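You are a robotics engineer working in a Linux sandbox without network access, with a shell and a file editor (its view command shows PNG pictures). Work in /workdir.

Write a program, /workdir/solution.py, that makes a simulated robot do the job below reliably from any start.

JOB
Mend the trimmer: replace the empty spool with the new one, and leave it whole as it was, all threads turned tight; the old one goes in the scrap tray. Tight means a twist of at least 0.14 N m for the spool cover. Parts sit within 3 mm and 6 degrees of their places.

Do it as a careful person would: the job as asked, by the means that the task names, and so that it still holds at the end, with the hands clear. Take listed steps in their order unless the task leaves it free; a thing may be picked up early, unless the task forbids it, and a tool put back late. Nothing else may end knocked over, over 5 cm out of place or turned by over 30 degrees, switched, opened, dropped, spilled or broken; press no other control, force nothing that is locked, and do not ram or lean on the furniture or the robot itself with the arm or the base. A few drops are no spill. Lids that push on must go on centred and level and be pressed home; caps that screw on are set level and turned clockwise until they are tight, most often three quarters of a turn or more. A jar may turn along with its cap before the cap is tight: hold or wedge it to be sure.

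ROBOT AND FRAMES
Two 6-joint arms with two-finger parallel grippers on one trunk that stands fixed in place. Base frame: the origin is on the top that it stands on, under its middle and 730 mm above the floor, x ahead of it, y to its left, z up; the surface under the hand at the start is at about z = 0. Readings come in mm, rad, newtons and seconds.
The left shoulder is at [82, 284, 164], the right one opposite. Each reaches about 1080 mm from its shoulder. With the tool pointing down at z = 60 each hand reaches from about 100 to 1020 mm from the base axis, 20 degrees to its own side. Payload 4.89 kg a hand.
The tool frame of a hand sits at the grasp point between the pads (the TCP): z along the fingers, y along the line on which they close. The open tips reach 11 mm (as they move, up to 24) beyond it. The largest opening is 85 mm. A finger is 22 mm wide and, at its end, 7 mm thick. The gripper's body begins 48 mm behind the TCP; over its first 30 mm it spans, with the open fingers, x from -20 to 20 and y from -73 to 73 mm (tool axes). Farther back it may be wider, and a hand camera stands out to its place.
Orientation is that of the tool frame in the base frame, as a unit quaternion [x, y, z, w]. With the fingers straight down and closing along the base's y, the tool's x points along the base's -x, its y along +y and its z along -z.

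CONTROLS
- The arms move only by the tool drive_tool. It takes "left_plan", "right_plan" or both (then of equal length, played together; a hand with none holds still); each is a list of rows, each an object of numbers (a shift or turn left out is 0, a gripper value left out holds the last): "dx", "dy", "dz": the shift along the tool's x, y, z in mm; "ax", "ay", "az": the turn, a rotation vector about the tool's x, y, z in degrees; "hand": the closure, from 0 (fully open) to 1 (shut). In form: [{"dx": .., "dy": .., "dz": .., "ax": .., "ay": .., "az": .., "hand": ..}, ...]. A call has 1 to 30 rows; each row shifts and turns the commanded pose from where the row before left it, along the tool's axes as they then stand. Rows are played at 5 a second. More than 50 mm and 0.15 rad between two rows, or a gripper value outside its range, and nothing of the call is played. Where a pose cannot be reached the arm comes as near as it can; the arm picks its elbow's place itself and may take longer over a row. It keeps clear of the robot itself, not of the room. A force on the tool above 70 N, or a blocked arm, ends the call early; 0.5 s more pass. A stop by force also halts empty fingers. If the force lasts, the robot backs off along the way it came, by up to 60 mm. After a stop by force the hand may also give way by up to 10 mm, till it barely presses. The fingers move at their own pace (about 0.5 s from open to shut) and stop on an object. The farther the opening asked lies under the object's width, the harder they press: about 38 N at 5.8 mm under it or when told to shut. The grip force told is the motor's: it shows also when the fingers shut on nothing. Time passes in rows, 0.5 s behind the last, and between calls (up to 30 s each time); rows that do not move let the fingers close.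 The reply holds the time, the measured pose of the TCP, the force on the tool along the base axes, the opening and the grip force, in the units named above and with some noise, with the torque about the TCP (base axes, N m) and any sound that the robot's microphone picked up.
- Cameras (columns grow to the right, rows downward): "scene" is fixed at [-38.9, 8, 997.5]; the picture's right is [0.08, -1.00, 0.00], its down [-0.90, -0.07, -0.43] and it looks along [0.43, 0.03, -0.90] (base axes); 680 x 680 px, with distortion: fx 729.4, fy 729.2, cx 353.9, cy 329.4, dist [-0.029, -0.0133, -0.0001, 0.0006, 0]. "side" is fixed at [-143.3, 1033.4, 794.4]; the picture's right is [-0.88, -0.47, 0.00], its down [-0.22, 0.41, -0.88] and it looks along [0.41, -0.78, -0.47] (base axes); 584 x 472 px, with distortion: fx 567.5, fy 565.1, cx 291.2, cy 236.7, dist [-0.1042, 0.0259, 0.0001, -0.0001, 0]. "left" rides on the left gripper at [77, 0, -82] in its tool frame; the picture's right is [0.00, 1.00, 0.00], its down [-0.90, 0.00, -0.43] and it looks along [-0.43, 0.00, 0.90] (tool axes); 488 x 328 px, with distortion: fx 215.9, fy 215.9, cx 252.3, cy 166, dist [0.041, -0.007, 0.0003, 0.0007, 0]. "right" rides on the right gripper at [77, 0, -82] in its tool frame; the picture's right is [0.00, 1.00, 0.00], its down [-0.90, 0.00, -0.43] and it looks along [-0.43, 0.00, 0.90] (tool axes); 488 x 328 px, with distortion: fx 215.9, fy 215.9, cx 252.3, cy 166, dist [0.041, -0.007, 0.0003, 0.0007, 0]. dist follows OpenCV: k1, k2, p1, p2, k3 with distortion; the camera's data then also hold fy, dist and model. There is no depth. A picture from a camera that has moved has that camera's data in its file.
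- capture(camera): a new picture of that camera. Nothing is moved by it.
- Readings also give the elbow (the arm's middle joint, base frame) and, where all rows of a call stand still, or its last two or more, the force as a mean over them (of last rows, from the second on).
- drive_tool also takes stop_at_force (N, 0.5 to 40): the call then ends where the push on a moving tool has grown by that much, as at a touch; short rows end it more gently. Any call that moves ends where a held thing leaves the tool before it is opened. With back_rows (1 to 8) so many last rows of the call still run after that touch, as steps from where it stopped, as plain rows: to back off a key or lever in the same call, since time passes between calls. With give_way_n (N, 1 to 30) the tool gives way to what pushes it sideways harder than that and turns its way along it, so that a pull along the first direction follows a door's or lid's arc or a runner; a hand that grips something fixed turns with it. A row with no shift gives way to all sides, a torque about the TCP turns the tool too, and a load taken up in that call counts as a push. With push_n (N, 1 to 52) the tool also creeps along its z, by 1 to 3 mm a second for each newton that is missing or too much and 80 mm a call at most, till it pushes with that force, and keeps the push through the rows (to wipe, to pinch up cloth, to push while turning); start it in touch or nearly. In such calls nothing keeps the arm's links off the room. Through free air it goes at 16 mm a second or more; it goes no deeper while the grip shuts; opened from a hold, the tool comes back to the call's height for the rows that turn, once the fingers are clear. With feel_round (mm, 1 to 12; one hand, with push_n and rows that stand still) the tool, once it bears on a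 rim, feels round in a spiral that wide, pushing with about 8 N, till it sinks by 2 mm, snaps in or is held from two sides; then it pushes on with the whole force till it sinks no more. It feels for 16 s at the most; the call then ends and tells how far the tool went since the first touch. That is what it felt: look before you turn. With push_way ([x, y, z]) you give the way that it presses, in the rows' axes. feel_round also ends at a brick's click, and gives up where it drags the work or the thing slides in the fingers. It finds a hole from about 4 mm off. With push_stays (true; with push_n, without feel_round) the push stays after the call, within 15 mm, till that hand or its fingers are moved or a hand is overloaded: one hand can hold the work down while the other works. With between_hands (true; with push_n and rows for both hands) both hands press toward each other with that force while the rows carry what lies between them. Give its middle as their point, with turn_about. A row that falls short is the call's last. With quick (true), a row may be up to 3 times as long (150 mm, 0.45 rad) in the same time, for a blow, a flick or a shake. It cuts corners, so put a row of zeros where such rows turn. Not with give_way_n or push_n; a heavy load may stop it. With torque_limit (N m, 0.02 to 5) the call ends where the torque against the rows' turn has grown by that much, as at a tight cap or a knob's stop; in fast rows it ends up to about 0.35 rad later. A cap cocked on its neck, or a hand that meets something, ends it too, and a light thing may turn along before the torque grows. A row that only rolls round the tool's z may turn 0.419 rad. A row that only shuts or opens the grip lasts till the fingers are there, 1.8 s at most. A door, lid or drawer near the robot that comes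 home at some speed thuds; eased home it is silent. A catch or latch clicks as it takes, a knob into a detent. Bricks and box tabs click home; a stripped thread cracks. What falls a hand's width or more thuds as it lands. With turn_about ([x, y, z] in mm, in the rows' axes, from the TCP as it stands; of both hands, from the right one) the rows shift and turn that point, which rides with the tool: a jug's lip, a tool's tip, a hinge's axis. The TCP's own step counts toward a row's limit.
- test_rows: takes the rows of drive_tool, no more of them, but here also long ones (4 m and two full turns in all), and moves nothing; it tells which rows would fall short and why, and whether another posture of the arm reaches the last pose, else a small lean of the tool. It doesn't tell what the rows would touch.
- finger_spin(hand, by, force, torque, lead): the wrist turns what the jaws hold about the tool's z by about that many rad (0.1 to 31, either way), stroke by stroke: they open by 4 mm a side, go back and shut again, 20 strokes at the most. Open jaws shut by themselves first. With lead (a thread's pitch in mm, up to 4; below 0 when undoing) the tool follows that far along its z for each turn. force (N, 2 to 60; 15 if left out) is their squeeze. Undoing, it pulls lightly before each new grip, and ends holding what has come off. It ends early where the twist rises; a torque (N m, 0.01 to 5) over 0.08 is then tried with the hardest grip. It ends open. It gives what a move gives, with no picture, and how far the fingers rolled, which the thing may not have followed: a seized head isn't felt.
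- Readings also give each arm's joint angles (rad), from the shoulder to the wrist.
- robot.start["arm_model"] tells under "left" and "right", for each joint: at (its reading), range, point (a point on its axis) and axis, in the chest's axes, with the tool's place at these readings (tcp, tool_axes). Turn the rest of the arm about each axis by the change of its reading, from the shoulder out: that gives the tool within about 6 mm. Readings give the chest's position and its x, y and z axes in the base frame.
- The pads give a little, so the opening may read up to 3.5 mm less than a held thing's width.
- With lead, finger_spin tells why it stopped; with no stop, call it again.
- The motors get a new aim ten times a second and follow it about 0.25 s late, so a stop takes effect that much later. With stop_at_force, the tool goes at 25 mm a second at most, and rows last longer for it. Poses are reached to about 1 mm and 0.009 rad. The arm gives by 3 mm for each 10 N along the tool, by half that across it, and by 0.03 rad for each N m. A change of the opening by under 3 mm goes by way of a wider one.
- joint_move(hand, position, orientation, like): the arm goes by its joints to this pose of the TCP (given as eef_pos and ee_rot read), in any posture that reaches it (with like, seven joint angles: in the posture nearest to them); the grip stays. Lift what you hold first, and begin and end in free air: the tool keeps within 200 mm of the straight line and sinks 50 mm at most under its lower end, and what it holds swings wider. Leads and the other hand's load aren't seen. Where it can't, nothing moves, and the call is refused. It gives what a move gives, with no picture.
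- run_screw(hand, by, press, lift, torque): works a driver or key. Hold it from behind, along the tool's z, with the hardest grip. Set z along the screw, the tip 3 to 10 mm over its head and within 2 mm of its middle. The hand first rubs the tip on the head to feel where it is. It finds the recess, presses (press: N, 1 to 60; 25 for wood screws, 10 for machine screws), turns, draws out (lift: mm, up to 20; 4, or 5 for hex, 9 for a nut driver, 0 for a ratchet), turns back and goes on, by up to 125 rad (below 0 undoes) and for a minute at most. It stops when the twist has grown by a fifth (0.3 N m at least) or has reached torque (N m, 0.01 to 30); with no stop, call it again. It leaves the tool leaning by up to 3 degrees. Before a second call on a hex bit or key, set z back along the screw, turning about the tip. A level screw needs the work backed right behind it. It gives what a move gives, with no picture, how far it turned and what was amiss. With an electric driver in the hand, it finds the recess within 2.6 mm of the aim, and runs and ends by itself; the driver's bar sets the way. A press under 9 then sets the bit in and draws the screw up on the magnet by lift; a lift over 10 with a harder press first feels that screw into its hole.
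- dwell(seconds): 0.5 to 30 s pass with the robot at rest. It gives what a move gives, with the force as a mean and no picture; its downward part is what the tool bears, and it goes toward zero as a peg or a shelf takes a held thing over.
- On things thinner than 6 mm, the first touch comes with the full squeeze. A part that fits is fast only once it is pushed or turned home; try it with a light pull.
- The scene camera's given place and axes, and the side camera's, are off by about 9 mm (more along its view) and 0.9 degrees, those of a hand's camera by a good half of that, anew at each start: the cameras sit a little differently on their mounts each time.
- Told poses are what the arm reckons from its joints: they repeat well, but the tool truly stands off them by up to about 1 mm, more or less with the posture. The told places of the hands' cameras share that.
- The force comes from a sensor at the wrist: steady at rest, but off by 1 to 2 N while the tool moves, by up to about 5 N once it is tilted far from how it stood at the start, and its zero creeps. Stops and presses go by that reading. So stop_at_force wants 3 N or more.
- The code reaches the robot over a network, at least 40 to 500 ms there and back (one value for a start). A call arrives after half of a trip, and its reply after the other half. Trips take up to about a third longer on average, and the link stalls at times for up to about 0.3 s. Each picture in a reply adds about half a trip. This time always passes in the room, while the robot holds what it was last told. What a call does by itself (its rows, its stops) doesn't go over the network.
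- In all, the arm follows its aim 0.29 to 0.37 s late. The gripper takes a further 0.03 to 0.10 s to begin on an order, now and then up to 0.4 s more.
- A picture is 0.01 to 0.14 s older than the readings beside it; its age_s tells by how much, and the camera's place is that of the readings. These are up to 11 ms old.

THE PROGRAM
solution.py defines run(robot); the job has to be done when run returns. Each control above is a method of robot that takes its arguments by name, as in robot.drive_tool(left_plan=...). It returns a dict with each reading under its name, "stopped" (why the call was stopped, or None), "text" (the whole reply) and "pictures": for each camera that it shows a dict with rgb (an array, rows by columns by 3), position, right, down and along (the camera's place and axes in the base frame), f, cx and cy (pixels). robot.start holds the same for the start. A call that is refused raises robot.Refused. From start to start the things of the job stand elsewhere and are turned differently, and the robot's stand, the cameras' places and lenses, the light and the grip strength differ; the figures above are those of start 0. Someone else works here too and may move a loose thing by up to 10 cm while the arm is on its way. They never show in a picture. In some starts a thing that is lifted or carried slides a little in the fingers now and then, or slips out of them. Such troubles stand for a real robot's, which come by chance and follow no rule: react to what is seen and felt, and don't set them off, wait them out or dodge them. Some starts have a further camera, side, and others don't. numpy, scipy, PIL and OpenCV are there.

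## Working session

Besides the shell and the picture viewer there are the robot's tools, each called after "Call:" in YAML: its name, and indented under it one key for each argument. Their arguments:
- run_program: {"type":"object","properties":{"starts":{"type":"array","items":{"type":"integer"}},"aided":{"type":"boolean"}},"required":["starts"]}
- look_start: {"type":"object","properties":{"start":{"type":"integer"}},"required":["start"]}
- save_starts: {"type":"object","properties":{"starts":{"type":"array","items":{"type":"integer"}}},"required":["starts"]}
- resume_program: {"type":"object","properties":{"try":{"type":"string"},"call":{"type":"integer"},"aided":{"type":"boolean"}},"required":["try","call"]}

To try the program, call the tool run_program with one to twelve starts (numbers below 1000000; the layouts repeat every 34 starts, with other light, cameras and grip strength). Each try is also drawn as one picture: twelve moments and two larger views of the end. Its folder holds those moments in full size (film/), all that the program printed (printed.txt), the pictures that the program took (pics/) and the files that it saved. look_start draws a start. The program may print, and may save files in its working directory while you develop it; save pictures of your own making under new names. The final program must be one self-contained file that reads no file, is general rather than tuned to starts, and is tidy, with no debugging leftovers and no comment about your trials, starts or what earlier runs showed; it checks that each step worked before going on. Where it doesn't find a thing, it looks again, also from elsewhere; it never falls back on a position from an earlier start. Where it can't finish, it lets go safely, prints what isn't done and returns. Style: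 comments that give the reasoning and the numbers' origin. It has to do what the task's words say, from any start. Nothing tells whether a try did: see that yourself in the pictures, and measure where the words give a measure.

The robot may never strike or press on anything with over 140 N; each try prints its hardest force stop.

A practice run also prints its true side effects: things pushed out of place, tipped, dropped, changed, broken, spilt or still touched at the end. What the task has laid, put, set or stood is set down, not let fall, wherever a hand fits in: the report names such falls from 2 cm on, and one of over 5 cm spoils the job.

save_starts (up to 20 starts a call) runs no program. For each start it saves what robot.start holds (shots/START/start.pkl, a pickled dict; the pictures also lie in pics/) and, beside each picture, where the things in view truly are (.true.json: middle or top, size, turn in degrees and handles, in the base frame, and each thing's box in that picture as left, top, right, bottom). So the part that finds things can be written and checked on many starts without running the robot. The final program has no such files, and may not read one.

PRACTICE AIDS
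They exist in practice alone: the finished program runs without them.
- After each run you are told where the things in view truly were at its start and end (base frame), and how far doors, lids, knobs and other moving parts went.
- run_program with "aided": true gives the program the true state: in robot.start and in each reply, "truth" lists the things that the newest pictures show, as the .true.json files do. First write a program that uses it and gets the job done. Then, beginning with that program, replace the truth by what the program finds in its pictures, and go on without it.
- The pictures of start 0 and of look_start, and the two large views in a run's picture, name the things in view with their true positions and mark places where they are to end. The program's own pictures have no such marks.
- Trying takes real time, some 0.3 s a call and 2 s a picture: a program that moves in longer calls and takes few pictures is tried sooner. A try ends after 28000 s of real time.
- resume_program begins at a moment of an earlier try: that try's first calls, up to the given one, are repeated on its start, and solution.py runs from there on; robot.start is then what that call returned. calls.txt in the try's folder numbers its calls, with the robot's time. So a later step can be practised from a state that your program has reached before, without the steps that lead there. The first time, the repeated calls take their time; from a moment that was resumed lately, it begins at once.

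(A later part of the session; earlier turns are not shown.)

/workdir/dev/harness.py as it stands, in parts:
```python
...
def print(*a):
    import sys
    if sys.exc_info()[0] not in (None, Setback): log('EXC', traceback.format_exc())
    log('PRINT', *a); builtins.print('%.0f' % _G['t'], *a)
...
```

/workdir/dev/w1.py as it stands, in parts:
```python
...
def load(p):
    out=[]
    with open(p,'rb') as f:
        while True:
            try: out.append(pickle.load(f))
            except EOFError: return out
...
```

Call:
run_program:
  starts: [132,133,134,135,136,137,138,139,140,141,142]

```text
start 132: the program ran to its end; ended at 544 s after 317 calls; force stops 0; side effects: none; picture: runs/040_start132/film.png
truly, at the start (base frame, mm): new spool middle [351.0, 6.0, 35.0], turned -101.0 degrees; bump button middle [360.0, 130.0, 129.0], turned -90.0 degrees; spool cover middle [360.0, 130.0, 107.0], turned -90.0 degrees; scrap tray top [425.0, -145.0, 16.0], turned 90.0 degrees; leaflet middle [629.0, 192.0, 133.0], turned -91.0 degrees; scrap tray middle [425.0, -145.0, 27.0], turned -90.0 degrees
truly, at the end (base frame, mm): new spool middle [361.0, 131.0, 93.0], turned -102.0 degrees; bump button middle [361.0, 130.0, 129.0], turned -91.0 degrees; spool cover middle [360.0, 131.0, 107.0], turned -91.0 degrees; empty spool middle [426.0, -146.0, 39.0], turned -102.0 degrees; scrap tray top [425.0, -145.0, 16.0], turned 90.0 degrees; scrap tray middle [425.0, -145.0, 27.0], turned -90.0 degrees; trimmer head middle [395.0, 130.0, 72.0], turned -90.0 degrees; grease tin middle [670.0, -290.0, 31.0], turned -90.0 degrees; blue t-shirt middle [333.0, -453.0, 48.0], its own corners (two of the hem, then the upper outer ends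) [[427.0, -444.0, 8.0], [323.0, -472.0, 6.0], [414.0, -324.0, 16.0], [402.0, -512.0, 5.0]], the middle of its top edge [223.0, -420.0, 9.0], 12% lying open; washing basket middle [325.0, -430.0, 43.0], turned -90.0 degrees; cream work board middle [365.0, 130.0, 6.0], turned -90.0 degrees; hand cleaner tin middle [660.0, -410.0, 50.0], turned -90.0 degrees
The trimmer is mended.

start 133: the program ran to its end; ended at 571 s after 346 calls; force stops 0; side effects: none; picture: runs/040_start133/film.png
truly, at the start (base frame, mm): new spool middle [276.0, -89.0, 35.0], turned 6.0 degrees; bump button middle [360.0, 80.0, 129.0], turned -90.0 degrees; spool cover middle [360.0, 80.0, 107.0], turned -90.0 degrees; scrap tray top [425.0, -195.0, 16.0], turned 90.0 degrees; leaflet middle [629.0, 146.0, 133.0], turned -89.0 degrees; scrap tray middle [425.0, -195.0, 27.0], turned -90.0 degrees; trimmer head middle [395.0, 80.0, 72.0], turned -90.0 degrees
truly, at the end (base frame, mm): new spool middle [360.0, 79.0, 93.0], turned 0.0 degrees; bump button middle [360.0, 80.0, 129.0], turned -90.0 degrees; spool cover middle [360.0, 80.0, 107.0], turned -90.0 degrees; empty spool middle [425.0, -195.0, 39.0], turned -91.0 degrees; scrap tray top [425.0, -195.0, 16.0], turned 90.0 degrees; scrap tray middle [425.0, -195.0, 27.0], turned -90.0 degrees; trimmer head middle [395.0, 80.0, 72.0], turned -90.0 degrees; grease tin middle [670.0, -340.0, 31.0], turned -90.0 degrees; blue t-shirt middle [333.0, -503.0, 48.0], its own corners (two of the hem, then the upper outer ends) [[427.0, -494.0, 8.0], [323.0, -522.0, 6.0], [414.0, -374.0, 16.0], [402.0, -562.0, 5.0]], the middle of its top edge [223.0, -470.0, 9.0], 12% lying open; washing basket middle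 [325.0, -480.0, 43.0], turned -90.0 degrees; cream work board middle [365.0, 80.0, 6.0], turned -90.0 degrees
put the new spool on: the move was stopped: stopped in row 8 (left hand): the held thing left the tool; the commanded pose is now the measured one
The trimmer is mended.

start 134: the program ran to its end; ended at 512 s after 314 calls; force stops 0; side effects: none; picture: runs/040_start134/film.png
truly, at the start (base frame, mm): new spool middle [264.0, 32.0, 35.0], turned -170.0 degrees; bump button middle [360.0, 180.0, 129.0], turned -90.0 degrees; spool cover middle [360.0, 180.0, 107.0], turned -90.0 degrees; scrap tray top [425.0, -95.0, 16.0], turned 90.0 degrees; scrap tray middle [425.0, -95.0, 27.0], turned -90.0 degrees; grease tin middle [670.0, -240.0, 31.0], turned -90.0 degrees; hand cleaner tin middle [660.0, -360.0, 50.0], turned -90.0 degrees; leaflet middle [627.0, 202.0, 133.0], turned -91.0 degrees
truly, at the end (base frame, mm): new spool middle [358.0, 180.0, 93.0], turned -171.0 degrees; bump button middle [359.0, 180.0, 129.0], turned -90.0 degrees; spool cover middle [359.0, 180.0, 107.0], turned -91.0 degrees; empty spool middle [428.0, -96.0, 39.0], turned -90.0 degrees; scrap tray top [425.0, -95.0, 16.0], turned 90.0 degrees; scrap tray middle [425.0, -95.0, 27.0], turned -90.0 degrees; trimmer head middle [394.0, 180.0, 72.0], turned -90.0 degrees; grease tin middle [670.0, -240.0, 31.0], turned -90.0 degrees; blue t-shirt middle [333.0, -403.0, 48.0], its own corners (two of the hem, then the upper outer ends) [[427.0, -394.0, 8.0], [323.0, -422.0, 6.0], [414.0, -274.0, 16.0], [402.0, -462.0, 5.0]], the middle of its top edge [223.0, -370.0, 9.0], 12% lying open; washing basket middle [325.0, -380.0, 43.0],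 turned -90.0 degrees; cream work board middle [365.0, 180.0, 6.0], turned -90.0 degrees; leaflet middle [627.0, 202.0, 133.0], turned -91.0 degrees
The trimmer is mended.

start 135: the program ran to its end; ended at 619 s after 320 calls; force stops 0; side effects: none; picture: runs/040_start135/film.png
truly, at the start (base frame, mm): new spool middle [229.0, 85.0, 35.0], turned 32.0 degrees; bump button middle [360.0, 130.0, 129.0], turned -90.0 degrees; spool cover middle [360.0, 130.0, 107.0], turned -90.0 degrees; scrap tray top [425.0, -145.0, 16.0], turned 90.0 degrees; leaflet middle [625.0, 187.0, 133.0], turned -89.0 degrees; scrap tray middle [425.0, -145.0, 27.0], turned -90.0 degrees; grease tin middle [670.0, -290.0, 31.0], turned -90.0 degrees; hand cleaner tin middle [660.0, -410.0, 50.0], turned -90.0 degrees; trimmer head middle [395.0, 130.0, 72.0], turned -90.0 degrees
truly, at the end (base frame, mm): new spool middle [360.0, 131.0, 93.0], turned -13.0 degrees; bump button middle [360.0, 131.0, 129.0], turned -90.0 degrees; spool cover middle [360.0, 131.0, 107.0], turned -91.0 degrees; empty spool middle [427.0, -146.0, 39.0], turned -90.0 degrees; scrap tray top [425.0, -145.0, 16.0], turned 90.0 degrees; scrap tray middle [425.0, -145.0, 27.0], turned -90.0 degrees; trimmer head middle [395.0, 130.0, 72.0], turned -90.0 degrees; grease tin middle [670.0, -290.0, 31.0], turned -90.0 degrees; blue t-shirt middle [333.0, -453.0, 48.0], its own corners (two of the hem, then the upper outer ends) [[427.0, -444.0, 8.0], [323.0, -472.0, 6.0], [414.0, -324.0, 16.0], [402.0, -512.0, 5.0]], the middle of its top edge [223.0, -420.0, 9.0], 12% lying open; washing basket middle [325.0, -430.0, 43.0], turned -90.0 degrees; cream work board middle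 [365.0, 130.0, 6.0], turned -90.0 degrees
The trimmer is mended.

start 136: the program ran to its end; ended at 758 s after 396 calls; force stops 0; side effects: none; picture: runs/040_start136/film.png
truly, at the start (base frame, mm): new spool middle [290.0, -59.0, 35.0], turned 31.0 degrees; bump button middle [360.0, 130.0, 129.0], turned -90.0 degrees; spool cover middle [360.0, 130.0, 107.0], turned -90.0 degrees; scrap tray top [425.0, -145.0, 16.0], turned 90.0 degrees; leaflet middle [619.0, 52.0, 133.0], turned -90.0 degrees; scrap tray middle [425.0, -145.0, 27.0], turned -90.0 degrees; trimmer head middle [395.0, 130.0, 72.0], turned -90.0 degrees; cream work board middle [365.0, 130.0, 6.0], turned -90.0 degrees
truly, at the end (base frame, mm): new spool middle [359.0, 131.0, 93.0], turned 36.0 degrees; bump button middle [359.0, 132.0, 129.0], turned -95.0 degrees; spool cover middle [359.0, 131.0, 107.0], turned -91.0 degrees; empty spool middle [427.0, -146.0, 39.0], turned -90.0 degrees; scrap tray top [425.0, -145.0, 16.0], turned 90.0 degrees; scrap tray middle [425.0, -145.0, 27.0], turned -90.0 degrees; leaflet middle [619.0, 52.0, 133.0], turned -90.0 degrees; trimmer head middle [394.0, 131.0, 72.0], turned -90.0 degrees; grease tin middle [670.0, -290.0, 31.0], turned -90.0 degrees; cream work board middle [365.0, 130.0, 6.0], turned -90.0 degrees; blue t-shirt middle [333.0, -453.0, 48.0], its own corners (two of the hem, then the upper outer ends) [[427.0, -444.0, 8.0], [323.0, -472.0, 6.0], [414.0, -324.0, 16.0], [402.0, -512.0, 5.0]], the middle of its top edge [223.0, -420.0, 9.0], 12% lying open; washing basket middle [325.0, -430.0, 43.0], turned -90.0 degrees; hand cleaner tin middle [660.0, -410.0, 50.0], turned -90.0 degrees
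put the empty spool in the tray: the move was stopped: stopped in row 4 (left hand): the held thing left the tool; the commanded pose is now the measured one
put the new spool on: the new spool does not go home, and is set down for a new grip
The trimmer is mended.

start 137: the program ran to its end; ended at 591 s after 355 calls; force stops 0; side effects: none; picture: runs/040_start137/film.png
truly, at the start (base frame, mm): new spool middle [217.0, 49.0, 34.0], turned 158.0 degrees; bump button middle [360.0, 130.0, 129.0], turned -90.0 degrees; spool cover middle [360.0, 130.0, 107.0], turned -90.0 degrees; scrap tray top [425.0, -145.0, 16.0], turned 90.0 degrees; scrap tray middle [425.0, -145.0, 27.0], turned -90.0 degrees; grease tin middle [670.0, -290.0, 31.0], turned -90.0 degrees; leaflet middle [629.0, 140.0, 133.0], turned -89.0 degrees; hand cleaner tin middle [660.0, -410.0, 50.0], turned -90.0 degrees
truly, at the end (base frame, mm): new spool middle [359.0, 131.0, 93.0], turned 99.0 degrees; bump button middle [360.0, 131.0, 129.0], turned -90.0 degrees; spool cover middle [359.0, 131.0, 107.0], turned -91.0 degrees; empty spool middle [425.0, -144.0, 39.0], turned -90.0 degrees; scrap tray top [425.0, -145.0, 16.0], turned 90.0 degrees; scrap tray middle [425.0, -145.0, 27.0], turned -90.0 degrees; trimmer head middle [394.0, 131.0, 72.0], turned -90.0 degrees; grease tin middle [670.0, -290.0, 31.0], turned -90.0 degrees; leaflet middle [629.0, 140.0, 133.0], turned -89.0 degrees; blue t-shirt middle [333.0, -453.0, 48.0], its own corners (two of the hem, then the upper outer ends) [[427.0, -444.0, 8.0], [323.0, -472.0, 6.0], [414.0, -324.0, 16.0], [402.0, -512.0, 5.0]], the middle of its top edge [223.0, -420.0, 9.0], 12% lying open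; washing basket middle [325.0, -430.0, 43.0], turned -90.0 degrees; cream work board middle [365.0, 130.0, 6.0], turned -90.0 degrees
put the new spool on: the new spool was askew in the hand, and is set down for a new grip
The trimmer is mended.

start 138: the program ran to its end; ended at 598 s after 369 calls; force stops 0; side effects: none; picture: runs/040_start138/film.png
truly, at the start (base frame, mm): new spool middle [206.0, 55.0, 31.0], turned -141.0 degrees; bump button middle [360.0, 130.0, 129.0], turned -90.0 degrees; spool cover middle [360.0, 130.0, 107.0], turned -90.0 degrees; scrap tray top [425.0, -145.0, 16.0], turned 90.0 degrees; leaflet middle [622.0, 129.0, 133.0], turned -90.0 degrees; scrap tray middle [425.0, -145.0, 27.0], turned -90.0 degrees; grease tin middle [670.0, -290.0, 31.0], turned -90.0 degrees; hand cleaner tin middle [660.0, -410.0, 50.0], turned -90.0 degrees; trimmer head middle [395.0, 130.0, 72.0], turned -90.0 degrees
truly, at the end (base frame, mm): new spool middle [360.0, 130.0, 93.0], turned -126.0 degrees; bump button middle [361.0, 130.0, 129.0], turned -24.0 degrees; spool cover middle [360.0, 130.0, 107.0], turned -91.0 degrees; empty spool middle [429.0, -145.0, 39.0], turned -82.0 degrees; scrap tray top [425.0, -145.0, 16.0], turned 90.0 degrees; scrap tray middle [425.0, -145.0, 27.0], turned -90.0 degrees; trimmer head middle [395.0, 130.0, 72.0], turned -90.0 degrees; grease tin middle [670.0, -290.0, 31.0], turned -90.0 degrees; leaflet middle [622.0, 129.0, 133.0], turned -90.0 degrees; blue t-shirt middle [333.0, -453.0, 48.0], its own corners (two of the hem, then the upper outer ends) [[427.0, -444.0, 8.0], [323.0, -472.0, 6.0], [414.0, -324.0, 16.0], [402.0, -512.0, 5.0]], the middle of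 its top edge [223.0, -420.0, 9.0], 12% lying open; cream work board middle [365.0, 130.0, 6.0], turned -90.0 degrees; washing basket middle [325.0, -430.0, 43.0], turned -90.0 degrees
take the button off: the move was stopped: stopped in row 10 (left hand): the held thing left the tool; the commanded pose is now the measured one
put the button on: the button is no longer where it was seen
The trimmer is mended.

start 139: the program ran to its end; ended at 601 s after 326 calls; force stops 0; side effects: none; picture: runs/040_start139/film.png
truly, at the start (base frame, mm): new spool middle [253.0, -25.0, 35.0], turned -7.0 degrees; bump button middle [360.0, 180.0, 129.0], turned -90.0 degrees; spool cover middle [360.0, 180.0, 107.0], turned -90.0 degrees; scrap tray top [425.0, -95.0, 16.0], turned 90.0 degrees; leaflet middle [622.0, 193.0, 133.0], turned -88.0 degrees; scrap tray middle [425.0, -95.0, 27.0], turned -90.0 degrees; trimmer head middle [395.0, 180.0, 72.0], turned -90.0 degrees; cream work board middle [365.0, 180.0, 6.0], turned -90.0 degrees; grease tin middle [670.0, -240.0, 31.0], turned -90.0 degrees
truly, at the end (base frame, mm): new spool middle [359.0, 180.0, 93.0], turned -8.0 degrees; bump button middle [359.0, 180.0, 129.0], turned -91.0 degrees; spool cover middle [359.0, 180.0, 107.0], turned -91.0 degrees; empty spool middle [427.0, -96.0, 39.0], turned -90.0 degrees; scrap tray top [425.0, -95.0, 16.0], turned 90.0 degrees; scrap tray middle [425.0, -95.0, 27.0], turned -90.0 degrees; trimmer head middle [394.0, 180.0, 72.0], turned -91.0 degrees; grease tin middle [670.0, -240.0, 31.0], turned -90.0 degrees; leaflet middle [622.0, 193.0, 133.0], turned -88.0 degrees; blue t-shirt middle [333.0, -403.0, 48.0], its own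 corners (two of the hem, then the upper outer ends) [[427.0, -394.0, 8.0], [323.0, -422.0, 6.0], [414.0, -274.0, 16.0], [402.0, -462.0, 5.0]], the middle of its top edge [223.0, -370.0, 9.0], 12% lying open; washing basket middle [325.0, -380.0, 43.0], turned -90.0 degrees; cream work board middle [365.0, 180.0, 6.0], turned -90.0 degrees
The trimmer is mended.

start 140: the program ran to its end; ended at 552 s after 357 calls; force stops 0; side effects: none; picture: runs/040_start140/film.png
truly, at the start (base frame, mm): new spool middle [215.0, 32.0, 33.0], turned 76.0 degrees; bump button middle [360.0, 180.0, 129.0], turned -90.0 degrees; spool cover middle [360.0, 180.0, 107.0], turned -90.0 degrees; scrap tray top [375.0, 21.0, 16.0], turned 15.0 degrees; scrap tray middle [375.0, 21.0, 27.0], turned -165.0 degrees; leaflet middle [617.0, 187.0, 133.0], turned -90.0 degrees; trimmer head middle [395.0, 180.0, 72.0], turned -90.0 degrees; cream work board middle [365.0, 180.0, 6.0], turned -90.0 degrees
truly, at the end (base frame, mm): new spool middle [359.0, 181.0, 93.0], turned 0.0 degrees; bump button middle [360.0, 181.0, 129.0], turned -105.0 degrees; spool cover middle [359.0, 181.0, 107.0], turned -90.0 degrees; empty spool middle [377.0, 22.0, 39.0], turned -90.0 degrees; scrap tray top [375.0, 21.0, 16.0], turned 15.0 degrees; scrap tray middle [375.0, 21.0, 27.0], turned -165.0 degrees; trimmer head middle [394.0, 181.0, 72.0], turned -90.0 degrees; cream work board middle [365.0, 180.0, 6.0], turned -90.0 degrees; leaflet middle [617.0, 187.0, 133.0], turned -90.0 degrees
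put the new spool on: the new spool does not sit in its place
put the button on: the button is no longer where it was seen
The trimmer is mended.

start 141: the program ran to its end; ended at 874 s after 522 calls; force stops 0; side effects: none; picture: runs/040_start141/film.png
truly, at the start (base frame, mm): new spool middle [203.0, 8.0, 31.0], turned -131.0 degrees; bump button middle [360.0, 180.0, 129.0], turned -90.0 degrees; spool cover middle [360.0, 180.0, 107.0], turned -90.0 degrees; scrap tray top [425.0, -95.0, 16.0], turned 90.0 degrees; leaflet middle [625.0, 220.0, 133.0], turned -90.0 degrees; scrap tray middle [425.0, -95.0, 27.0], turned -90.0 degrees; trimmer head middle [395.0, 180.0, 72.0], turned -90.0 degrees
truly, at the end (base frame, mm): new spool middle [360.0, 180.0, 93.0], turned 168.0 degrees; bump button middle [360.0, 180.0, 129.0], turned -49.0 degrees; spool cover middle [360.0, 180.0, 107.0], turned -91.0 degrees; empty spool middle [428.0, -98.0, 39.0], turned -90.0 degrees; scrap tray top [425.0, -95.0, 16.0], turned 90.0 degrees; scrap tray middle [425.0, -95.0, 27.0], turned -90.0 degrees; trimmer head middle [395.0, 180.0, 72.0], turned -90.0 degrees; grease tin middle [670.0, -240.0, 31.0], turned -90.0 degrees; cream work board middle [365.0, 180.0, 6.0], turned -90.0 degrees; blue t-shirt middle [333.0, -402.0, 48.0], its own corners (two of the hem, then the upper outer ends) [[427.0, -394.0, 8.0], [323.0, -421.0, 6.0], [414.0, -273.0, 16.0], [402.0, -462.0, 5.0]], the middle of its top edge [223.0, -370.0, 9.0], 12% lying open; washing basket middle [325.0, -380.0, 43.0], turned -90.0 degrees; leaflet middle [625.0, 220.0, 133.0], turned -90.0 degrees
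take the button off: the move was stopped: stopped in row 8 (left hand): the held thing left the tool; the commanded pose is now the measured one
take the button off: the button was askew in the hand, and is set down for a new grip
take the button off: the button was askew in the hand, and is set down for a new grip
take the button off: the button was askew in the hand, and is set down for a new grip
take the button off: the move was stopped: stopped in row 13 (left hand): the held thing left the tool; the commanded pose is now the measured one
put the new spool on: the new spool was askew in the hand, and is set down for a new grip
The trimmer is mended.

start 142: the program ran to its end; ended at 511 s after 316 calls; force stops 0; side effects: none; picture: runs/040_start142/film.png
truly, at the start (base frame, mm): new spool middle [210.0, 58.0, 32.0], turned -162.0 degrees; bump button middle [360.0, 130.0, 129.0], turned -90.0 degrees; spool cover middle [360.0, 130.0, 107.0], turned -90.0 degrees; scrap tray top [251.0, -88.0, 16.0], turned 88.0 degrees; leaflet middle [623.0, 43.0, 133.0], turned -91.0 degrees; grease tin middle [670.0, -290.0, 31.0], turned -90.0 degrees; trimmer head middle [395.0, 130.0, 72.0], turned -90.0 degrees; cream work board middle [365.0, 130.0, 6.0], turned -90.0 degrees; scrap tray middle [251.0, -88.0, 27.0], turned -92.0 degrees; hand cleaner tin middle [660.0, -410.0, 50.0], turned -90.0 degrees
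truly, at the end (base frame, mm): new spool middle [360.0, 130.0, 93.0], turned -162.0 degrees; bump button middle [360.0, 130.0, 129.0], turned -90.0 degrees; spool cover middle [359.0, 130.0, 107.0], turned -91.0 degrees; empty spool middle [252.0, -87.0, 39.0], turned -90.0 degrees; scrap tray top [251.0, -88.0, 16.0], turned 87.0 degrees; scrap tray middle [251.0, -88.0, 27.0], turned -93.0 degrees; trimmer head middle [394.0, 130.0, 72.0], turned -90.0 degrees; cream work board middle [365.0, 130.0, 6.0], turned -90.0 degrees
The trimmer is mended.
```

```bash
cd /workdir && python - <<'E'
import cv2,numpy as np,glob,json
ims=[]
P=lambda f: json.load(open(f[:-4]+'.json'))['position']
def crop(f,t,box):
    im=cv2.imread(f).astype(np.float32); im=(np.clip(im/np.percentile(im,99),0,1)**.8*255).astype(np.uint8)[box[0]:box[0]+170,box[1]:box[1]+160]
    im=cv2.resize(im,None,fx=1.4,fy=1.4,interpolation=cv2.INTER_CUBIC); cv2.putText(im,t,(5,18),0,.6,(255,0,0),2); return im
for s in range(132,143):
    fs=sorted(glob.glob(f'runs/040_start{s}/pics/*_left.png'))
    held=[f for f in fs if abs(P(f)[2]-296)<3 and 355<P(f)[0]<378]
    ims.append(crop(held[-2],str(s),(0,175)))
fs=sorted(glob.glob('runs/040_start140/pics/*_left.png'))
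held=[f for f in fs if abs(P(f)[2]-296)<3 and 355<P(f)[0]<378]
k=fs.index(held[0]); print([(f[-12:-9],np.round(P(f)).astype(int).tolist()) for f in fs[k-1:k+9]])
ims+=[crop(f,'140/'+f[-12:-9],(0 if f in held else 70,175)) for f in fs[k:k+7]]
cv2.imwrite('view/a.png',np.vstack([np.hstack(ims[i:i+6]) for i in (0,6,12)]))
E
```

```text
[('176', [169, -35, 142]), ('181', [367, 181, 297]), ('202', [281, 182, 272]), ('208', [281, 182, 272]), ('210', [281, 181, 272]), ('213', [216, -32, 270]), ('216', [216, -102, 270]), ('220', [215, -100, 164]), ('231', [217, -102, 117]), ('235', [367, 182, 295])]
```

View /workdir/view/a.png

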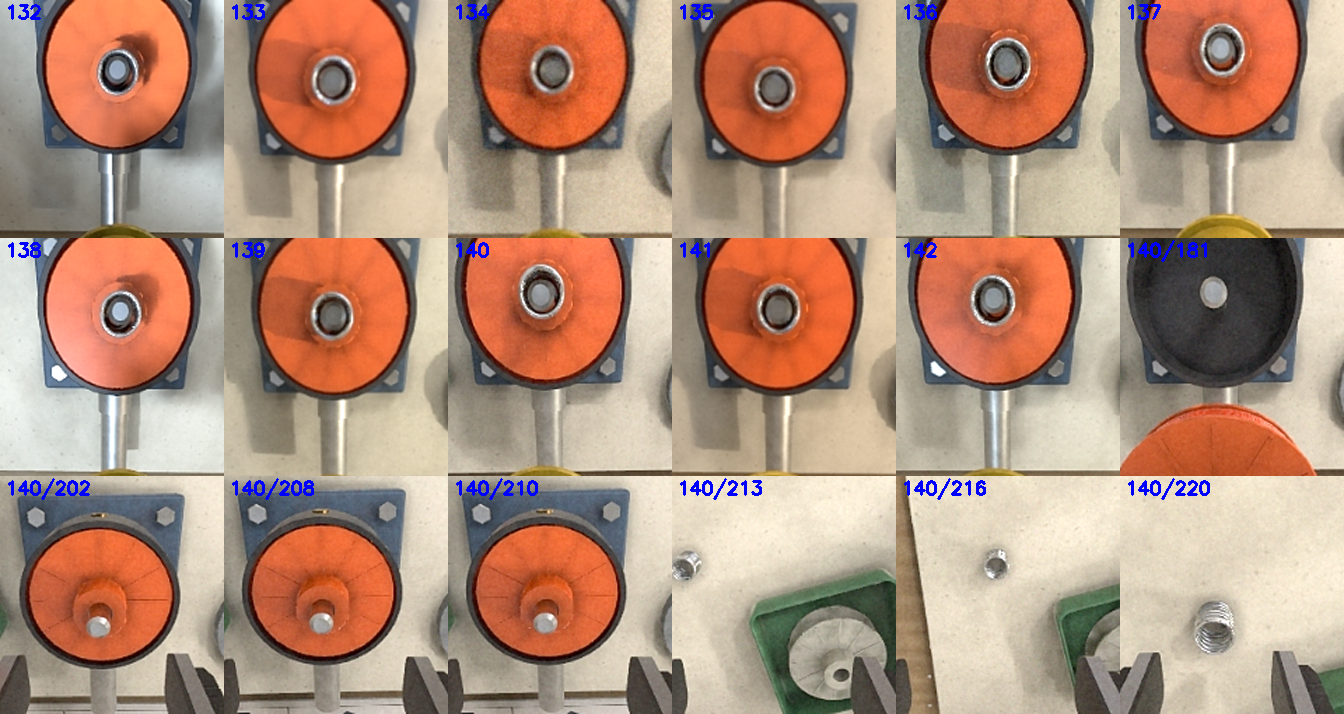

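Call:
run_program:
  starts: [143,144,145,146,147,148,149,150,151,152,153]

```text
start 143: the program ran to its end; ended at 612 s after 386 calls; force stops 0; side effects: none; picture: runs/041_start143/film.png
truly, at the start (base frame, mm): new spool middle [264.0, -17.0, 35.0], turned 142.0 degrees; bump button middle [360.0, 130.0, 129.0], turned -90.0 degrees; spool cover middle [360.0, 130.0, 107.0], turned -90.0 degrees; scrap tray top [425.0, -145.0, 16.0], turned 90.0 degrees; scrap tray middle [425.0, -145.0, 27.0], turned -90.0 degrees; leaflet middle [619.0, 155.0, 133.0], turned -90.0 degrees; grease tin middle [670.0, -290.0, 31.0], turned -90.0 degrees; trimmer head middle [395.0, 130.0, 72.0], turned -90.0 degrees; hand cleaner tin middle [660.0, -410.0, 50.0], turned -90.0 degrees; cream work board middle [365.0, 130.0, 6.0], turned -90.0 degrees
truly, at the end (base frame, mm): new spool middle [360.0, 131.0, 93.0], turned 142.0 degrees; bump button middle [360.0, 131.0, 129.0], turned -101.0 degrees; spool cover middle [359.0, 131.0, 107.0], turned -92.0 degrees; empty spool middle [426.0, -145.0, 39.0], turned -90.0 degrees; scrap tray top [425.0, -145.0, 16.0], turned 90.0 degrees; scrap tray middle [425.0, -145.0, 27.0], turned -90.0 degrees; trimmer head middle [394.0, 130.0, 72.0], turned -90.0 degrees; grease tin middle [670.0, -290.0, 31.0], turned -90.0 degrees; blue t-shirt middle [333.0, -453.0, 48.0], its own corners (two of the hem, then the upper outer ends) [[427.0, -444.0, 8.0], [323.0, -472.0, 6.0], [414.0, -324.0, 16.0], [402.0, -512.0, 5.0]], the middle of its top edge [223.0, -420.0, 9.0], 12% lying open; washing basket middle [325.0, -430.0, 43.0], turned -90.0 degrees; cream work board middle [365.0, 130.0,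 6.0], turned -90.0 degrees; leaflet middle [619.0, 155.0, 133.0], turned -90.0 degrees
put the spring on: the move was stopped: stopped in row 10 (left hand): the held thing left the tool; the commanded pose is now the measured one
put the cover on: the hand does not get to the cover
The trimmer is mended.

start 144: the program ran to its end; ended at 563 s after 337 calls; force stops 0; side effects: none; picture: runs/041_start144/film.png
truly, at the start (base frame, mm): new spool middle [363.0, 0.0, 35.0], turned -63.0 degrees; bump button middle [360.0, 130.0, 129.0], turned -90.0 degrees; spool cover middle [360.0, 130.0, 107.0], turned -90.0 degrees; scrap tray top [425.0, -145.0, 16.0], turned 90.0 degrees; scrap tray middle [425.0, -145.0, 27.0], turned -90.0 degrees; grease tin middle [670.0, -290.0, 31.0], turned -90.0 degrees; leaflet middle [619.0, 102.0, 133.0], turned -91.0 degrees; hand cleaner tin middle [660.0, -410.0, 50.0], turned -90.0 degrees; trimmer head middle [395.0, 130.0, 72.0], turned -90.0 degrees; cream work board middle [365.0, 130.0, 6.0], turned -90.0 degrees; blue t-shirt middle [333.0, -453.0, 48.0], its own corners (two of the hem, then the upper outer ends) [[427.0, -444.0, 8.0], [323.0, -472.0, 6.0], [414.0, -324.0, 16.0], [402.0, -512.0, 5.0]], the middle of its top edge [223.0, -420.0, 9.0], 12% lying open; washing basket middle [325.0, -430.0, 43.0], turned -90.0 degrees
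truly, at the end (base frame, mm): new spool middle [360.0, 131.0, 93.0], turned -69.0 degrees; bump button middle [361.0, 131.0, 129.0], turned -83.0 degrees; spool cover middle [360.0, 131.0, 107.0], turned -106.0 degrees; empty spool middle [426.0, -145.0, 39.0], turned -90.0 degrees; scrap tray top [425.0, -145.0, 16.0], turned 90.0 degrees; scrap tray middle [425.0, -145.0, 27.0], turned -90.0 degrees; leaflet middle [619.0, 102.0, 133.0], turned -91.0 degrees; trimmer head middle [395.0, 130.0, 72.0], turned -90.0 degrees; grease tin middle [670.0, -290.0, 31.0], turned -90.0 degrees; cream work board middle [365.0, 130.0, 6.0], turned -90.0 degrees; blue t-shirt middle [333.0, -453.0, 48.0], its own corners (two of the hem, then the upper outer ends) [[427.0, -444.0, 8.0], [323.0, -472.0, 6.0], [414.0, -324.0, 16.0], [402.0, -512.0, 5.0]], the middle of its top edge [223.0, -420.0, 9.0], 12% lying open; washing basket middle [325.0, -430.0, 43.0], turned -90.0 degrees
The trimmer is mended.

start 145: the program ran to its end; ended at 650 s after 343 calls; force stops 0; side effects: none; picture: runs/041_start145/film.png
truly, at the start (base frame, mm): new spool middle [262.0, 32.0, 35.0], turned -17.0 degrees; bump button middle [360.0, 180.0, 129.0], turned -90.0 degrees; spool cover middle [360.0, 180.0, 107.0], turned -90.0 degrees; scrap tray top [425.0, -95.0, 16.0], turned 90.0 degrees; scrap tray middle [425.0, -95.0, 27.0], turned -90.0 degrees; leaflet middle [621.0, 173.0, 133.0], turned -90.0 degrees; grease tin middle [670.0, -240.0, 31.0], turned -90.0 degrees
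truly, at the end (base frame, mm): new spool middle [360.0, 181.0, 93.0], turned -17.0 degrees; bump button middle [360.0, 182.0, 129.0], turned -120.0 degrees; spool cover middle [360.0, 181.0, 107.0], turned -90.0 degrees; empty spool middle [424.0, -93.0, 39.0], turned -90.0 degrees; scrap tray top [425.0, -95.0, 16.0], turned 90.0 degrees; scrap tray middle [425.0, -95.0, 27.0], turned -90.0 degrees; trimmer head middle [395.0, 181.0, 72.0], turned -90.0 degrees; leaflet middle [621.0, 173.0, 133.0], turned -90.0 degrees; grease tin middle [670.0, -240.0, 31.0], turned -90.0 degrees; blue t-shirt middle [333.0, -402.0, 48.0], its own corners (two of the hem, then the upper outer ends) [[427.0, -394.0, 8.0], [323.0, -421.0, 6.0], [414.0, -273.0, 16.0], [402.0, -462.0, 5.0]], the middle of its top edge [223.0, -370.0, 9.0], 12% lying open; washing basket middle [325.0, -380.0, 43.0], turned -90.0 degrees; cream work board middle [365.0, 180.0, 6.0], turned -90.0 degrees; hand cleaner tin middle [660.0, -360.0, 50.0], turned -90.0 degrees
put the button on: the button is no longer where it was seen
The trimmer is mended.

start 146: the program ran to its end; ended at 520 s after 324 calls; force stops 0; side effects: none; picture: runs/041_start146/film.png
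truly, at the start (base frame, mm): new spool middle [274.0, -42.0, 35.0], turned -4.0 degrees; bump button middle [360.0, 130.0, 129.0], turned -90.0 degrees; spool cover middle [360.0, 130.0, 107.0], turned -90.0 degrees; scrap tray top [425.0, -145.0, 16.0], turned 90.0 degrees; leaflet middle [625.0, 103.0, 133.0], turned -89.0 degrees; scrap tray middle [425.0, -145.0, 27.0], turned -90.0 degrees; grease tin middle [670.0, -290.0, 31.0], turned -90.0 degrees; trimmer head middle [395.0, 130.0, 72.0], turned -90.0 degrees; hand cleaner tin middle [660.0, -410.0, 50.0], turned -90.0 degrees; cream work board middle [365.0, 130.0, 6.0], turned -90.0 degrees
truly, at the end (base frame, mm): new spool middle [360.0, 130.0, 93.0], turned -3.0 degrees; bump button middle [360.0, 131.0, 129.0], turned -91.0 degrees; spool cover middle [360.0, 131.0, 107.0], turned -90.0 degrees; empty spool middle [426.0, -146.0, 39.0], turned -90.0 degrees; scrap tray top [425.0, -145.0, 16.0], turned 90.0 degrees; scrap tray middle [425.0, -145.0, 27.0], turned -90.0 degrees; leaflet middle [625.0, 103.0, 133.0], turned -89.0 degrees; trimmer head middle [395.0, 130.0, 72.0], turned -90.0 degrees; grease tin middle [670.0, -290.0, 31.0], turned -90.0 degrees; blue t-shirt middle [333.0, -453.0, 48.0], its own corners (two of the hem, then the upper outer ends) [[427.0, -444.0, 8.0], [323.0, -472.0, 6.0], [414.0, -324.0, 16.0], [402.0, -512.0, 5.0]], the middle of its top edge [223.0, -420.0, 9.0], 12% lying open; washing basket middle [325.0, -430.0, 43.0], turned -90.0 degrees; cream work board middle [365.0, 130.0, 6.0], turned -90.0 degrees
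The trimmer is mended.

start 147: the program ran to its end; ended at 704 s after 427 calls; force stops 0; side effects: none; picture: runs/041_start147/film.png
truly, at the start (base frame, mm): new spool middle [208.0, -81.0, 32.0], turned -62.0 degrees; bump button middle [360.0, 80.0, 129.0], turned -90.0 degrees; spool cover middle [360.0, 80.0, 107.0], turned -90.0 degrees; scrap tray top [425.0, -195.0, 16.0], turned 90.0 degrees; leaflet middle [626.0, 80.0, 133.0], turned -90.0 degrees; scrap tray middle [425.0, -195.0, 27.0], turned -90.0 degrees; grease tin middle [670.0, -340.0, 31.0], turned -90.0 degrees; hand cleaner tin middle [660.0, -460.0, 50.0], turned -90.0 degrees; trimmer head middle [395.0, 80.0, 72.0], turned -90.0 degrees
truly, at the end (base frame, mm): new spool middle [359.0, 82.0, 93.0], turned -145.0 degrees; bump button middle [359.0, 82.0, 129.0], turned -102.0 degrees; spool cover middle [359.0, 81.0, 107.0], turned -97.0 degrees; empty spool middle [426.0, -195.0, 39.0], turned -90.0 degrees; scrap tray top [425.0, -195.0, 16.0], turned 90.0 degrees; scrap tray middle [425.0, -195.0, 27.0], turned -90.0 degrees; trimmer head middle [394.0, 81.0, 72.0], turned -90.0 degrees; grease tin middle [670.0, -340.0, 31.0], turned -90.0 degrees; leaflet middle [626.0, 80.0, 133.0], turned -90.0 degrees; blue t-shirt middle [333.0, -503.0, 48.0], its own corners (two of the hem, then the upper outer ends) [[427.0, -494.0, 8.0], [323.0, -522.0, 6.0], [414.0, -374.0, 16.0], [402.0, -562.0, 5.0]], the middle of its top edge [223.0, -470.0, 9.0], 12% lying open; washing basket middle [325.0, -480.0, 43.0], turned -90.0 degrees; cream work board middle [365.0, 80.0, 6.0], turned -90.0 degrees
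put the new spool on: the move was stopped: stopped in row 9 (left hand): the held thing left the tool; the commanded pose is now the measured one
put the new spool on: the new spool was askew in the hand, and is set down for a new grip
put the new spool on: the move was stopped: stopped in row 8 (left hand): the held thing left the tool; the commanded pose is now the measured one
The trimmer is mended.

start 148: the program ran to its end; ended at 722 s after 402 calls; force stops 0; side effects: none; picture: runs/041_start148/film.png
truly, at the start (base frame, mm): new spool middle [407.0, 55.0, 35.0], turned 177.0 degrees; bump button middle [360.0, 180.0, 129.0], turned -90.0 degrees; spool cover middle [360.0, 180.0, 107.0], turned -90.0 degrees; scrap tray top [425.0, -95.0, 16.0], turned 90.0 degrees; leaflet middle [624.0, 135.0, 133.0], turned -88.0 degrees; scrap tray middle [425.0, -95.0, 27.0], turned -90.0 degrees; grease tin middle [670.0, -240.0, 31.0], turned -90.0 degrees; hand cleaner tin middle [660.0, -360.0, 50.0], turned -90.0 degrees; trimmer head middle [395.0, 180.0, 72.0], turned -90.0 degrees; cream work board middle [365.0, 180.0, 6.0], turned -90.0 degrees
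truly, at the end (base frame, mm): new spool middle [359.0, 180.0, 93.0], turned 179.0 degrees; bump button middle [359.0, 180.0, 129.0], turned -90.0 degrees; spool cover middle [359.0, 180.0, 107.0], turned -100.0 degrees; empty spool middle [427.0, -95.0, 39.0], turned -90.0 degrees; scrap tray top [425.0, -95.0, 16.0], turned 90.0 degrees; scrap tray middle [425.0, -95.0, 27.0], turned -90.0 degrees; leaflet middle [624.0, 135.0, 133.0], turned -88.0 degrees; trimmer head middle [394.0, 180.0, 72.0], turned -90.0 degrees; grease tin middle [670.0, -240.0, 31.0], turned -90.0 degrees; blue t-shirt middle [333.0, -403.0, 48.0], its own corners (two of the hem, then the upper outer ends) [[427.0, -394.0, 8.0], [323.0, -422.0, 6.0], [414.0, -274.0, 16.0], [402.0, -462.0, 5.0]], the middle of its top edge [223.0, -370.0, 9.0], 12% lying open; washing basket middle [325.0, -380.0, 43.0], turned -90.0 degrees; cream work board middle [365.0, 180.0, 6.0], turned -90.0 degrees; hand cleaner tin middle [660.0, -360.0, 50.0], turned -90.0 degrees
put the new spool on: the new spool does not go home, and is set down for a new grip
put the new spool on: the new spool does not go home, and is set down for a new grip
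The trimmer is mended.

start 149: the program ran to its end; ended at 556 s after 318 calls; force stops 0; side effects: none; picture: runs/041_start149/film.png
truly, at the start (base frame, mm): new spool middle [382.0, -56.0, 35.0], turned -50.0 degrees; bump button middle [360.0, 80.0, 129.0], turned -90.0 degrees; spool cover middle [360.0, 80.0, 107.0], turned -90.0 degrees; scrap tray top [425.0, -195.0, 16.0], turned 90.0 degrees; leaflet middle [627.0, 19.0, 133.0], turned -91.0 degrees; scrap tray middle [425.0, -195.0, 27.0], turned -90.0 degrees; trimmer head middle [395.0, 80.0, 72.0], turned -90.0 degrees; grease tin middle [670.0, -340.0, 31.0], turned -90.0 degrees; cream work board middle [365.0, 80.0, 6.0], turned -90.0 degrees; hand cleaner tin middle [660.0, -460.0, 50.0], turned -90.0 degrees
truly, at the end (base frame, mm): new spool middle [360.0, 82.0, 93.0], turned -50.0 degrees; bump button middle [360.0, 82.0, 129.0], turned -90.0 degrees; spool cover middle [359.0, 81.0, 107.0], turned -91.0 degrees; empty spool middle [427.0, -195.0, 39.0], turned -91.0 degrees; scrap tray top [425.0, -195.0, 16.0], turned 90.0 degrees; scrap tray middle [425.0, -195.0, 27.0], turned -90.0 degrees; leaflet middle [627.0, 19.0, 133.0], turned -91.0 degrees; trimmer head middle [394.0, 81.0, 72.0], turned -90.0 degrees; grease tin middle [670.0, -340.0, 31.0], turned -90.0 degrees; cream work board middle [365.0, 80.0, 6.0], turned -90.0 degrees; blue t-shirt middle [333.0, -503.0, 48.0], its own corners (two of the hem, then the upper outer ends) [[427.0, -494.0, 8.0], [323.0, -522.0, 6.0], [414.0, -374.0, 16.0], [402.0, -562.0, 5.0]], the middle of its top edge [223.0, -470.0, 9.0], 12% lying open; washing basket middle [325.0, -480.0, 43.0], turned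 -90.0 degrees
The trimmer is mended.

start 150: the program ran to its end; ended at 494 s after 318 calls; force stops 0; side effects: none; picture: runs/041_start150/film.png
truly, at the start (base frame, mm): new spool middle [238.0, 72.0, 35.0], turned 178.0 degrees; bump button middle [360.0, 180.0, 129.0], turned -90.0 degrees; spool cover middle [360.0, 180.0, 107.0], turned -90.0 degrees; scrap tray top [425.0, -95.0, 16.0], turned 90.0 degrees; scrap tray middle [425.0, -95.0, 27.0], turned -90.0 degrees; trimmer head middle [395.0, 180.0, 72.0], turned -90.0 degrees; leaflet middle [622.0, 165.0, 133.0], turned -90.0 degrees; cream work board middle [365.0, 180.0, 6.0], turned -90.0 degrees
truly, at the end (base frame, mm): new spool middle [360.0, 181.0, 93.0], turned 178.0 degrees; bump button middle [360.0, 182.0, 129.0], turned -91.0 degrees; spool cover middle [360.0, 181.0, 107.0], turned -92.0 degrees; empty spool middle [424.0, -94.0, 39.0], turned -90.0 degrees; scrap tray top [425.0, -95.0, 16.0], turned 90.0 degrees; scrap tray middle [425.0, -95.0, 27.0], turned -90.0 degrees; leaflet middle [622.0, 165.0, 133.0], turned -90.0 degrees; trimmer head middle [395.0, 181.0, 72.0], turned -90.0 degrees; grease tin middle [670.0, -240.0, 31.0], turned -90.0 degrees; blue t-shirt middle [333.0, -403.0, 48.0], its own corners (two of the hem, then the upper outer ends) [[427.0, -394.0, 8.0], [323.0, -422.0, 6.0], [414.0, -274.0, 16.0], [402.0, -462.0, 5.0]], the middle of its top edge [223.0, -370.0, 9.0], 12% lying open; washing basket middle [325.0, -380.0, 43.0], turned -90.0 degrees; cream work board middle [365.0, 180.0, 6.0], turned -90.0 degrees
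The trimmer is mended.

start 151: the program ran to its end; ended at 558 s after 318 calls; force stops 0; side effects: none; picture: runs/041_start151/film.png
truly, at the start (base frame, mm): new spool middle [235.0, 15.0, 35.0], turned -161.0 degrees; bump button middle [360.0, 80.0, 129.0], turned -90.0 degrees; spool cover middle [360.0, 80.0, 107.0], turned -90.0 degrees; scrap tray top [425.0, -195.0, 16.0], turned 90.0 degrees; scrap tray middle [425.0, -195.0, 27.0], turned -90.0 degrees; leaflet middle [619.0, 92.0, 133.0], turned -91.0 degrees; trimmer head middle [395.0, 80.0, 72.0], turned -90.0 degrees; grease tin middle [670.0, -340.0, 31.0], turned -90.0 degrees; cream work board middle [365.0, 80.0, 6.0], turned -90.0 degrees
truly, at the end (base frame, mm): new spool middle [359.0, 80.0, 93.0], turned -146.0 degrees; bump button middle [359.0, 80.0, 129.0], turned -90.0 degrees; spool cover middle [359.0, 80.0, 107.0], turned -86.0 degrees; empty spool middle [425.0, -197.0, 39.0], turned -91.0 degrees; scrap tray top [425.0, -195.0, 16.0], turned 90.0 degrees; scrap tray middle [425.0, -195.0, 27.0], turned -90.0 degrees; trimmer head middle [394.0, 80.0, 72.0], turned -90.0 degrees; grease tin middle [670.0, -340.0, 31.0], turned -90.0 degrees; leaflet middle [619.0, 92.0, 133.0], turned -91.0 degrees; blue t-shirt middle [333.0, -503.0, 48.0], its own corners (two of the hem, then the upper outer ends) [[427.0, -494.0, 8.0], [323.0, -522.0, 6.0], [414.0, -374.0, 16.0], [402.0, -562.0, 5.0]], the middle of its top edge [223.0, -470.0, 9.0], 12% lying open; washing basket middle [325.0, -480.0, 43.0], turned -90.0 degrees; cream work board middle [365.0, 80.0, 6.0], turned -90.0 degrees; hand cleaner tin middle [660.0, -460.0, 50.0], turned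 -90.0 degrees
The trimmer is mended.

start 152: the program ran to its end; ended at 630 s after 372 calls; force stops 0; side effects: none; picture: runs/041_start152/film.png
truly, at the start (base frame, mm): new spool middle [214.0, 125.0, 33.0], turned 158.0 degrees; bump button middle [360.0, 180.0, 129.0], turned -90.0 degrees; spool cover middle [360.0, 180.0, 107.0], turned -90.0 degrees; scrap tray top [425.0, -95.0, 16.0], turned 90.0 degrees; scrap tray middle [425.0, -95.0, 27.0], turned -90.0 degrees; leaflet middle [618.0, 150.0, 133.0], turned -90.0 degrees; grease tin middle [670.0, -240.0, 31.0], turned -90.0 degrees; hand cleaner tin middle [660.0, -360.0, 50.0], turned -90.0 degrees
truly, at the end (base frame, mm): new spool middle [359.0, 183.0, 93.0], turned 159.0 degrees; bump button middle [360.0, 182.0, 129.0], turned -89.0 degrees; spool cover middle [359.0, 182.0, 107.0], turned -80.0 degrees; empty spool middle [424.0, -93.0, 39.0], turned -89.0 degrees; scrap tray top [425.0, -95.0, 16.0], turned 90.0 degrees; scrap tray middle [425.0, -95.0, 27.0], turned -90.0 degrees; leaflet middle [618.0, 150.0, 133.0], turned -90.0 degrees; trimmer head middle [394.0, 182.0, 72.0], turned -91.0 degrees; grease tin middle [670.0, -240.0, 31.0], turned -90.0 degrees; cream work board middle [365.0, 180.0, 6.0], turned -90.0 degrees; blue t-shirt middle [333.0, -403.0, 48.0], its own corners (two of the hem, then the upper outer ends) [[427.0, -394.0, 8.0], [323.0, -422.0, 6.0], [414.0, -274.0, 16.0], [402.0, -462.0, 5.0]], the middle of its top edge [223.0, -370.0, 9.0], 12% lying open; washing basket middle [325.0, -380.0, 43.0], turned -90.0 degrees
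put the cover on: the cover does not go home, and is set down for a new grip
The trimmer is mended.

start 153: the program ran to its end; ended at 591 s after 363 calls; force stops 0; side effects: none; picture: runs/041_start153/film.png
truly, at the start (base frame, mm): new spool middle [218.0, -17.0, 34.0], turned 130.0 degrees; bump button middle [360.0, 130.0, 129.0], turned -90.0 degrees; spool cover middle [360.0, 130.0, 107.0], turned -90.0 degrees; scrap tray top [425.0, -145.0, 16.0], turned 90.0 degrees; scrap tray middle [425.0, -145.0, 27.0], turned -90.0 degrees; grease tin middle [670.0, -290.0, 31.0], turned -90.0 degrees; leaflet middle [619.0, 132.0, 133.0], turned -91.0 degrees; hand cleaner tin middle [660.0, -410.0, 50.0], turned -90.0 degrees; trimmer head middle [395.0, 130.0, 72.0], turned -90.0 degrees; cream work board middle [365.0, 130.0, 6.0], turned -90.0 degrees
truly, at the end (base frame, mm): new spool middle [359.0, 131.0, 93.0], turned 81.0 degrees; bump button middle [359.0, 131.0, 129.0], turned -91.0 degrees; spool cover middle [359.0, 131.0, 107.0], turned -97.0 degrees; empty spool middle [427.0, -147.0, 39.0], turned -90.0 degrees; scrap tray top [425.0, -145.0, 16.0], turned 90.0 degrees; scrap tray middle [425.0, -145.0, 27.0], turned -90.0 degrees; trimmer head middle [394.0, 130.0, 72.0], turned -91.0 degrees; grease tin middle [670.0, -290.0, 31.0], turned -90.0 degrees; leaflet middle [619.0, 132.0, 133.0], turned -91.0 degrees; blue t-shirt middle [333.0, -453.0, 48.0], its own corners (two of the hem, then the upper outer ends) [[427.0, -444.0, 8.0], [323.0, -472.0, 6.0], [414.0, -324.0, 16.0], [402.0, -512.0, 5.0]], the middle of its top edge [223.0, -420.0, 9.0], 12% lying open; washing basket middle [325.0, -430.0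, 43.0], turned -90.0 degrees; cream work board middle [365.0, 130.0, 6.0], turned -90.0 degrees; hand cleaner tin middle [660.0, -410.0, 50.0], turned -90.0 degrees
put the new spool on: the new spool was askew in the hand, and is set down for a new grip
The trimmer is mended.
```

```bash
cd /workdir && cmp solution.py dev/final_v6.py && echo same && wc -l solution.py && ls runs | tail -20 && grep -n -i -E "open\(|imwrite|truth|start [0-9]|trial|earlier run" solution.py
```

```text
same
1169 solution.py
040_start134
040_start135
040_start136
040_start137
040_start138
040_start139
040_start140
040_start141
040_start142
041_start143
041_start144
041_start145
041_start146
041_start147
041_start148
041_start149
041_start150
041_start151
041_start152
041_start153
```

```bash
cd /workdir && d=$(ls -d runs/041_start* | head -1); ls $d; ls $d/pics | tail -12; cat $d/pics/$(ls $d/pics | grep json | tail -1)
```

```text
calls.txt
film
film.png
pics
printed.txt
solution.py
365_left.json
365_left.png
367_left.json
367_left.png
369_left.json
369_left.png
414_left.json
414_left.png
417_left.json
417_left.png
420_left.json
420_left.png
{"position": [349.4, -146.2, 271.6], "right": [-0.0009, 1.0, 0.0004], "down": [0.9025, 0.0007, 0.4308], "along": [0.4308, 0.0007, -0.9024], "f": 215.9, "cx": 252.3, "cy": 166.0, "fy": 215.9, "dist": [0.041, -0.007, 0.0003, 0.0007, 0], "model": "radial", "age_s": 0.042}
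```

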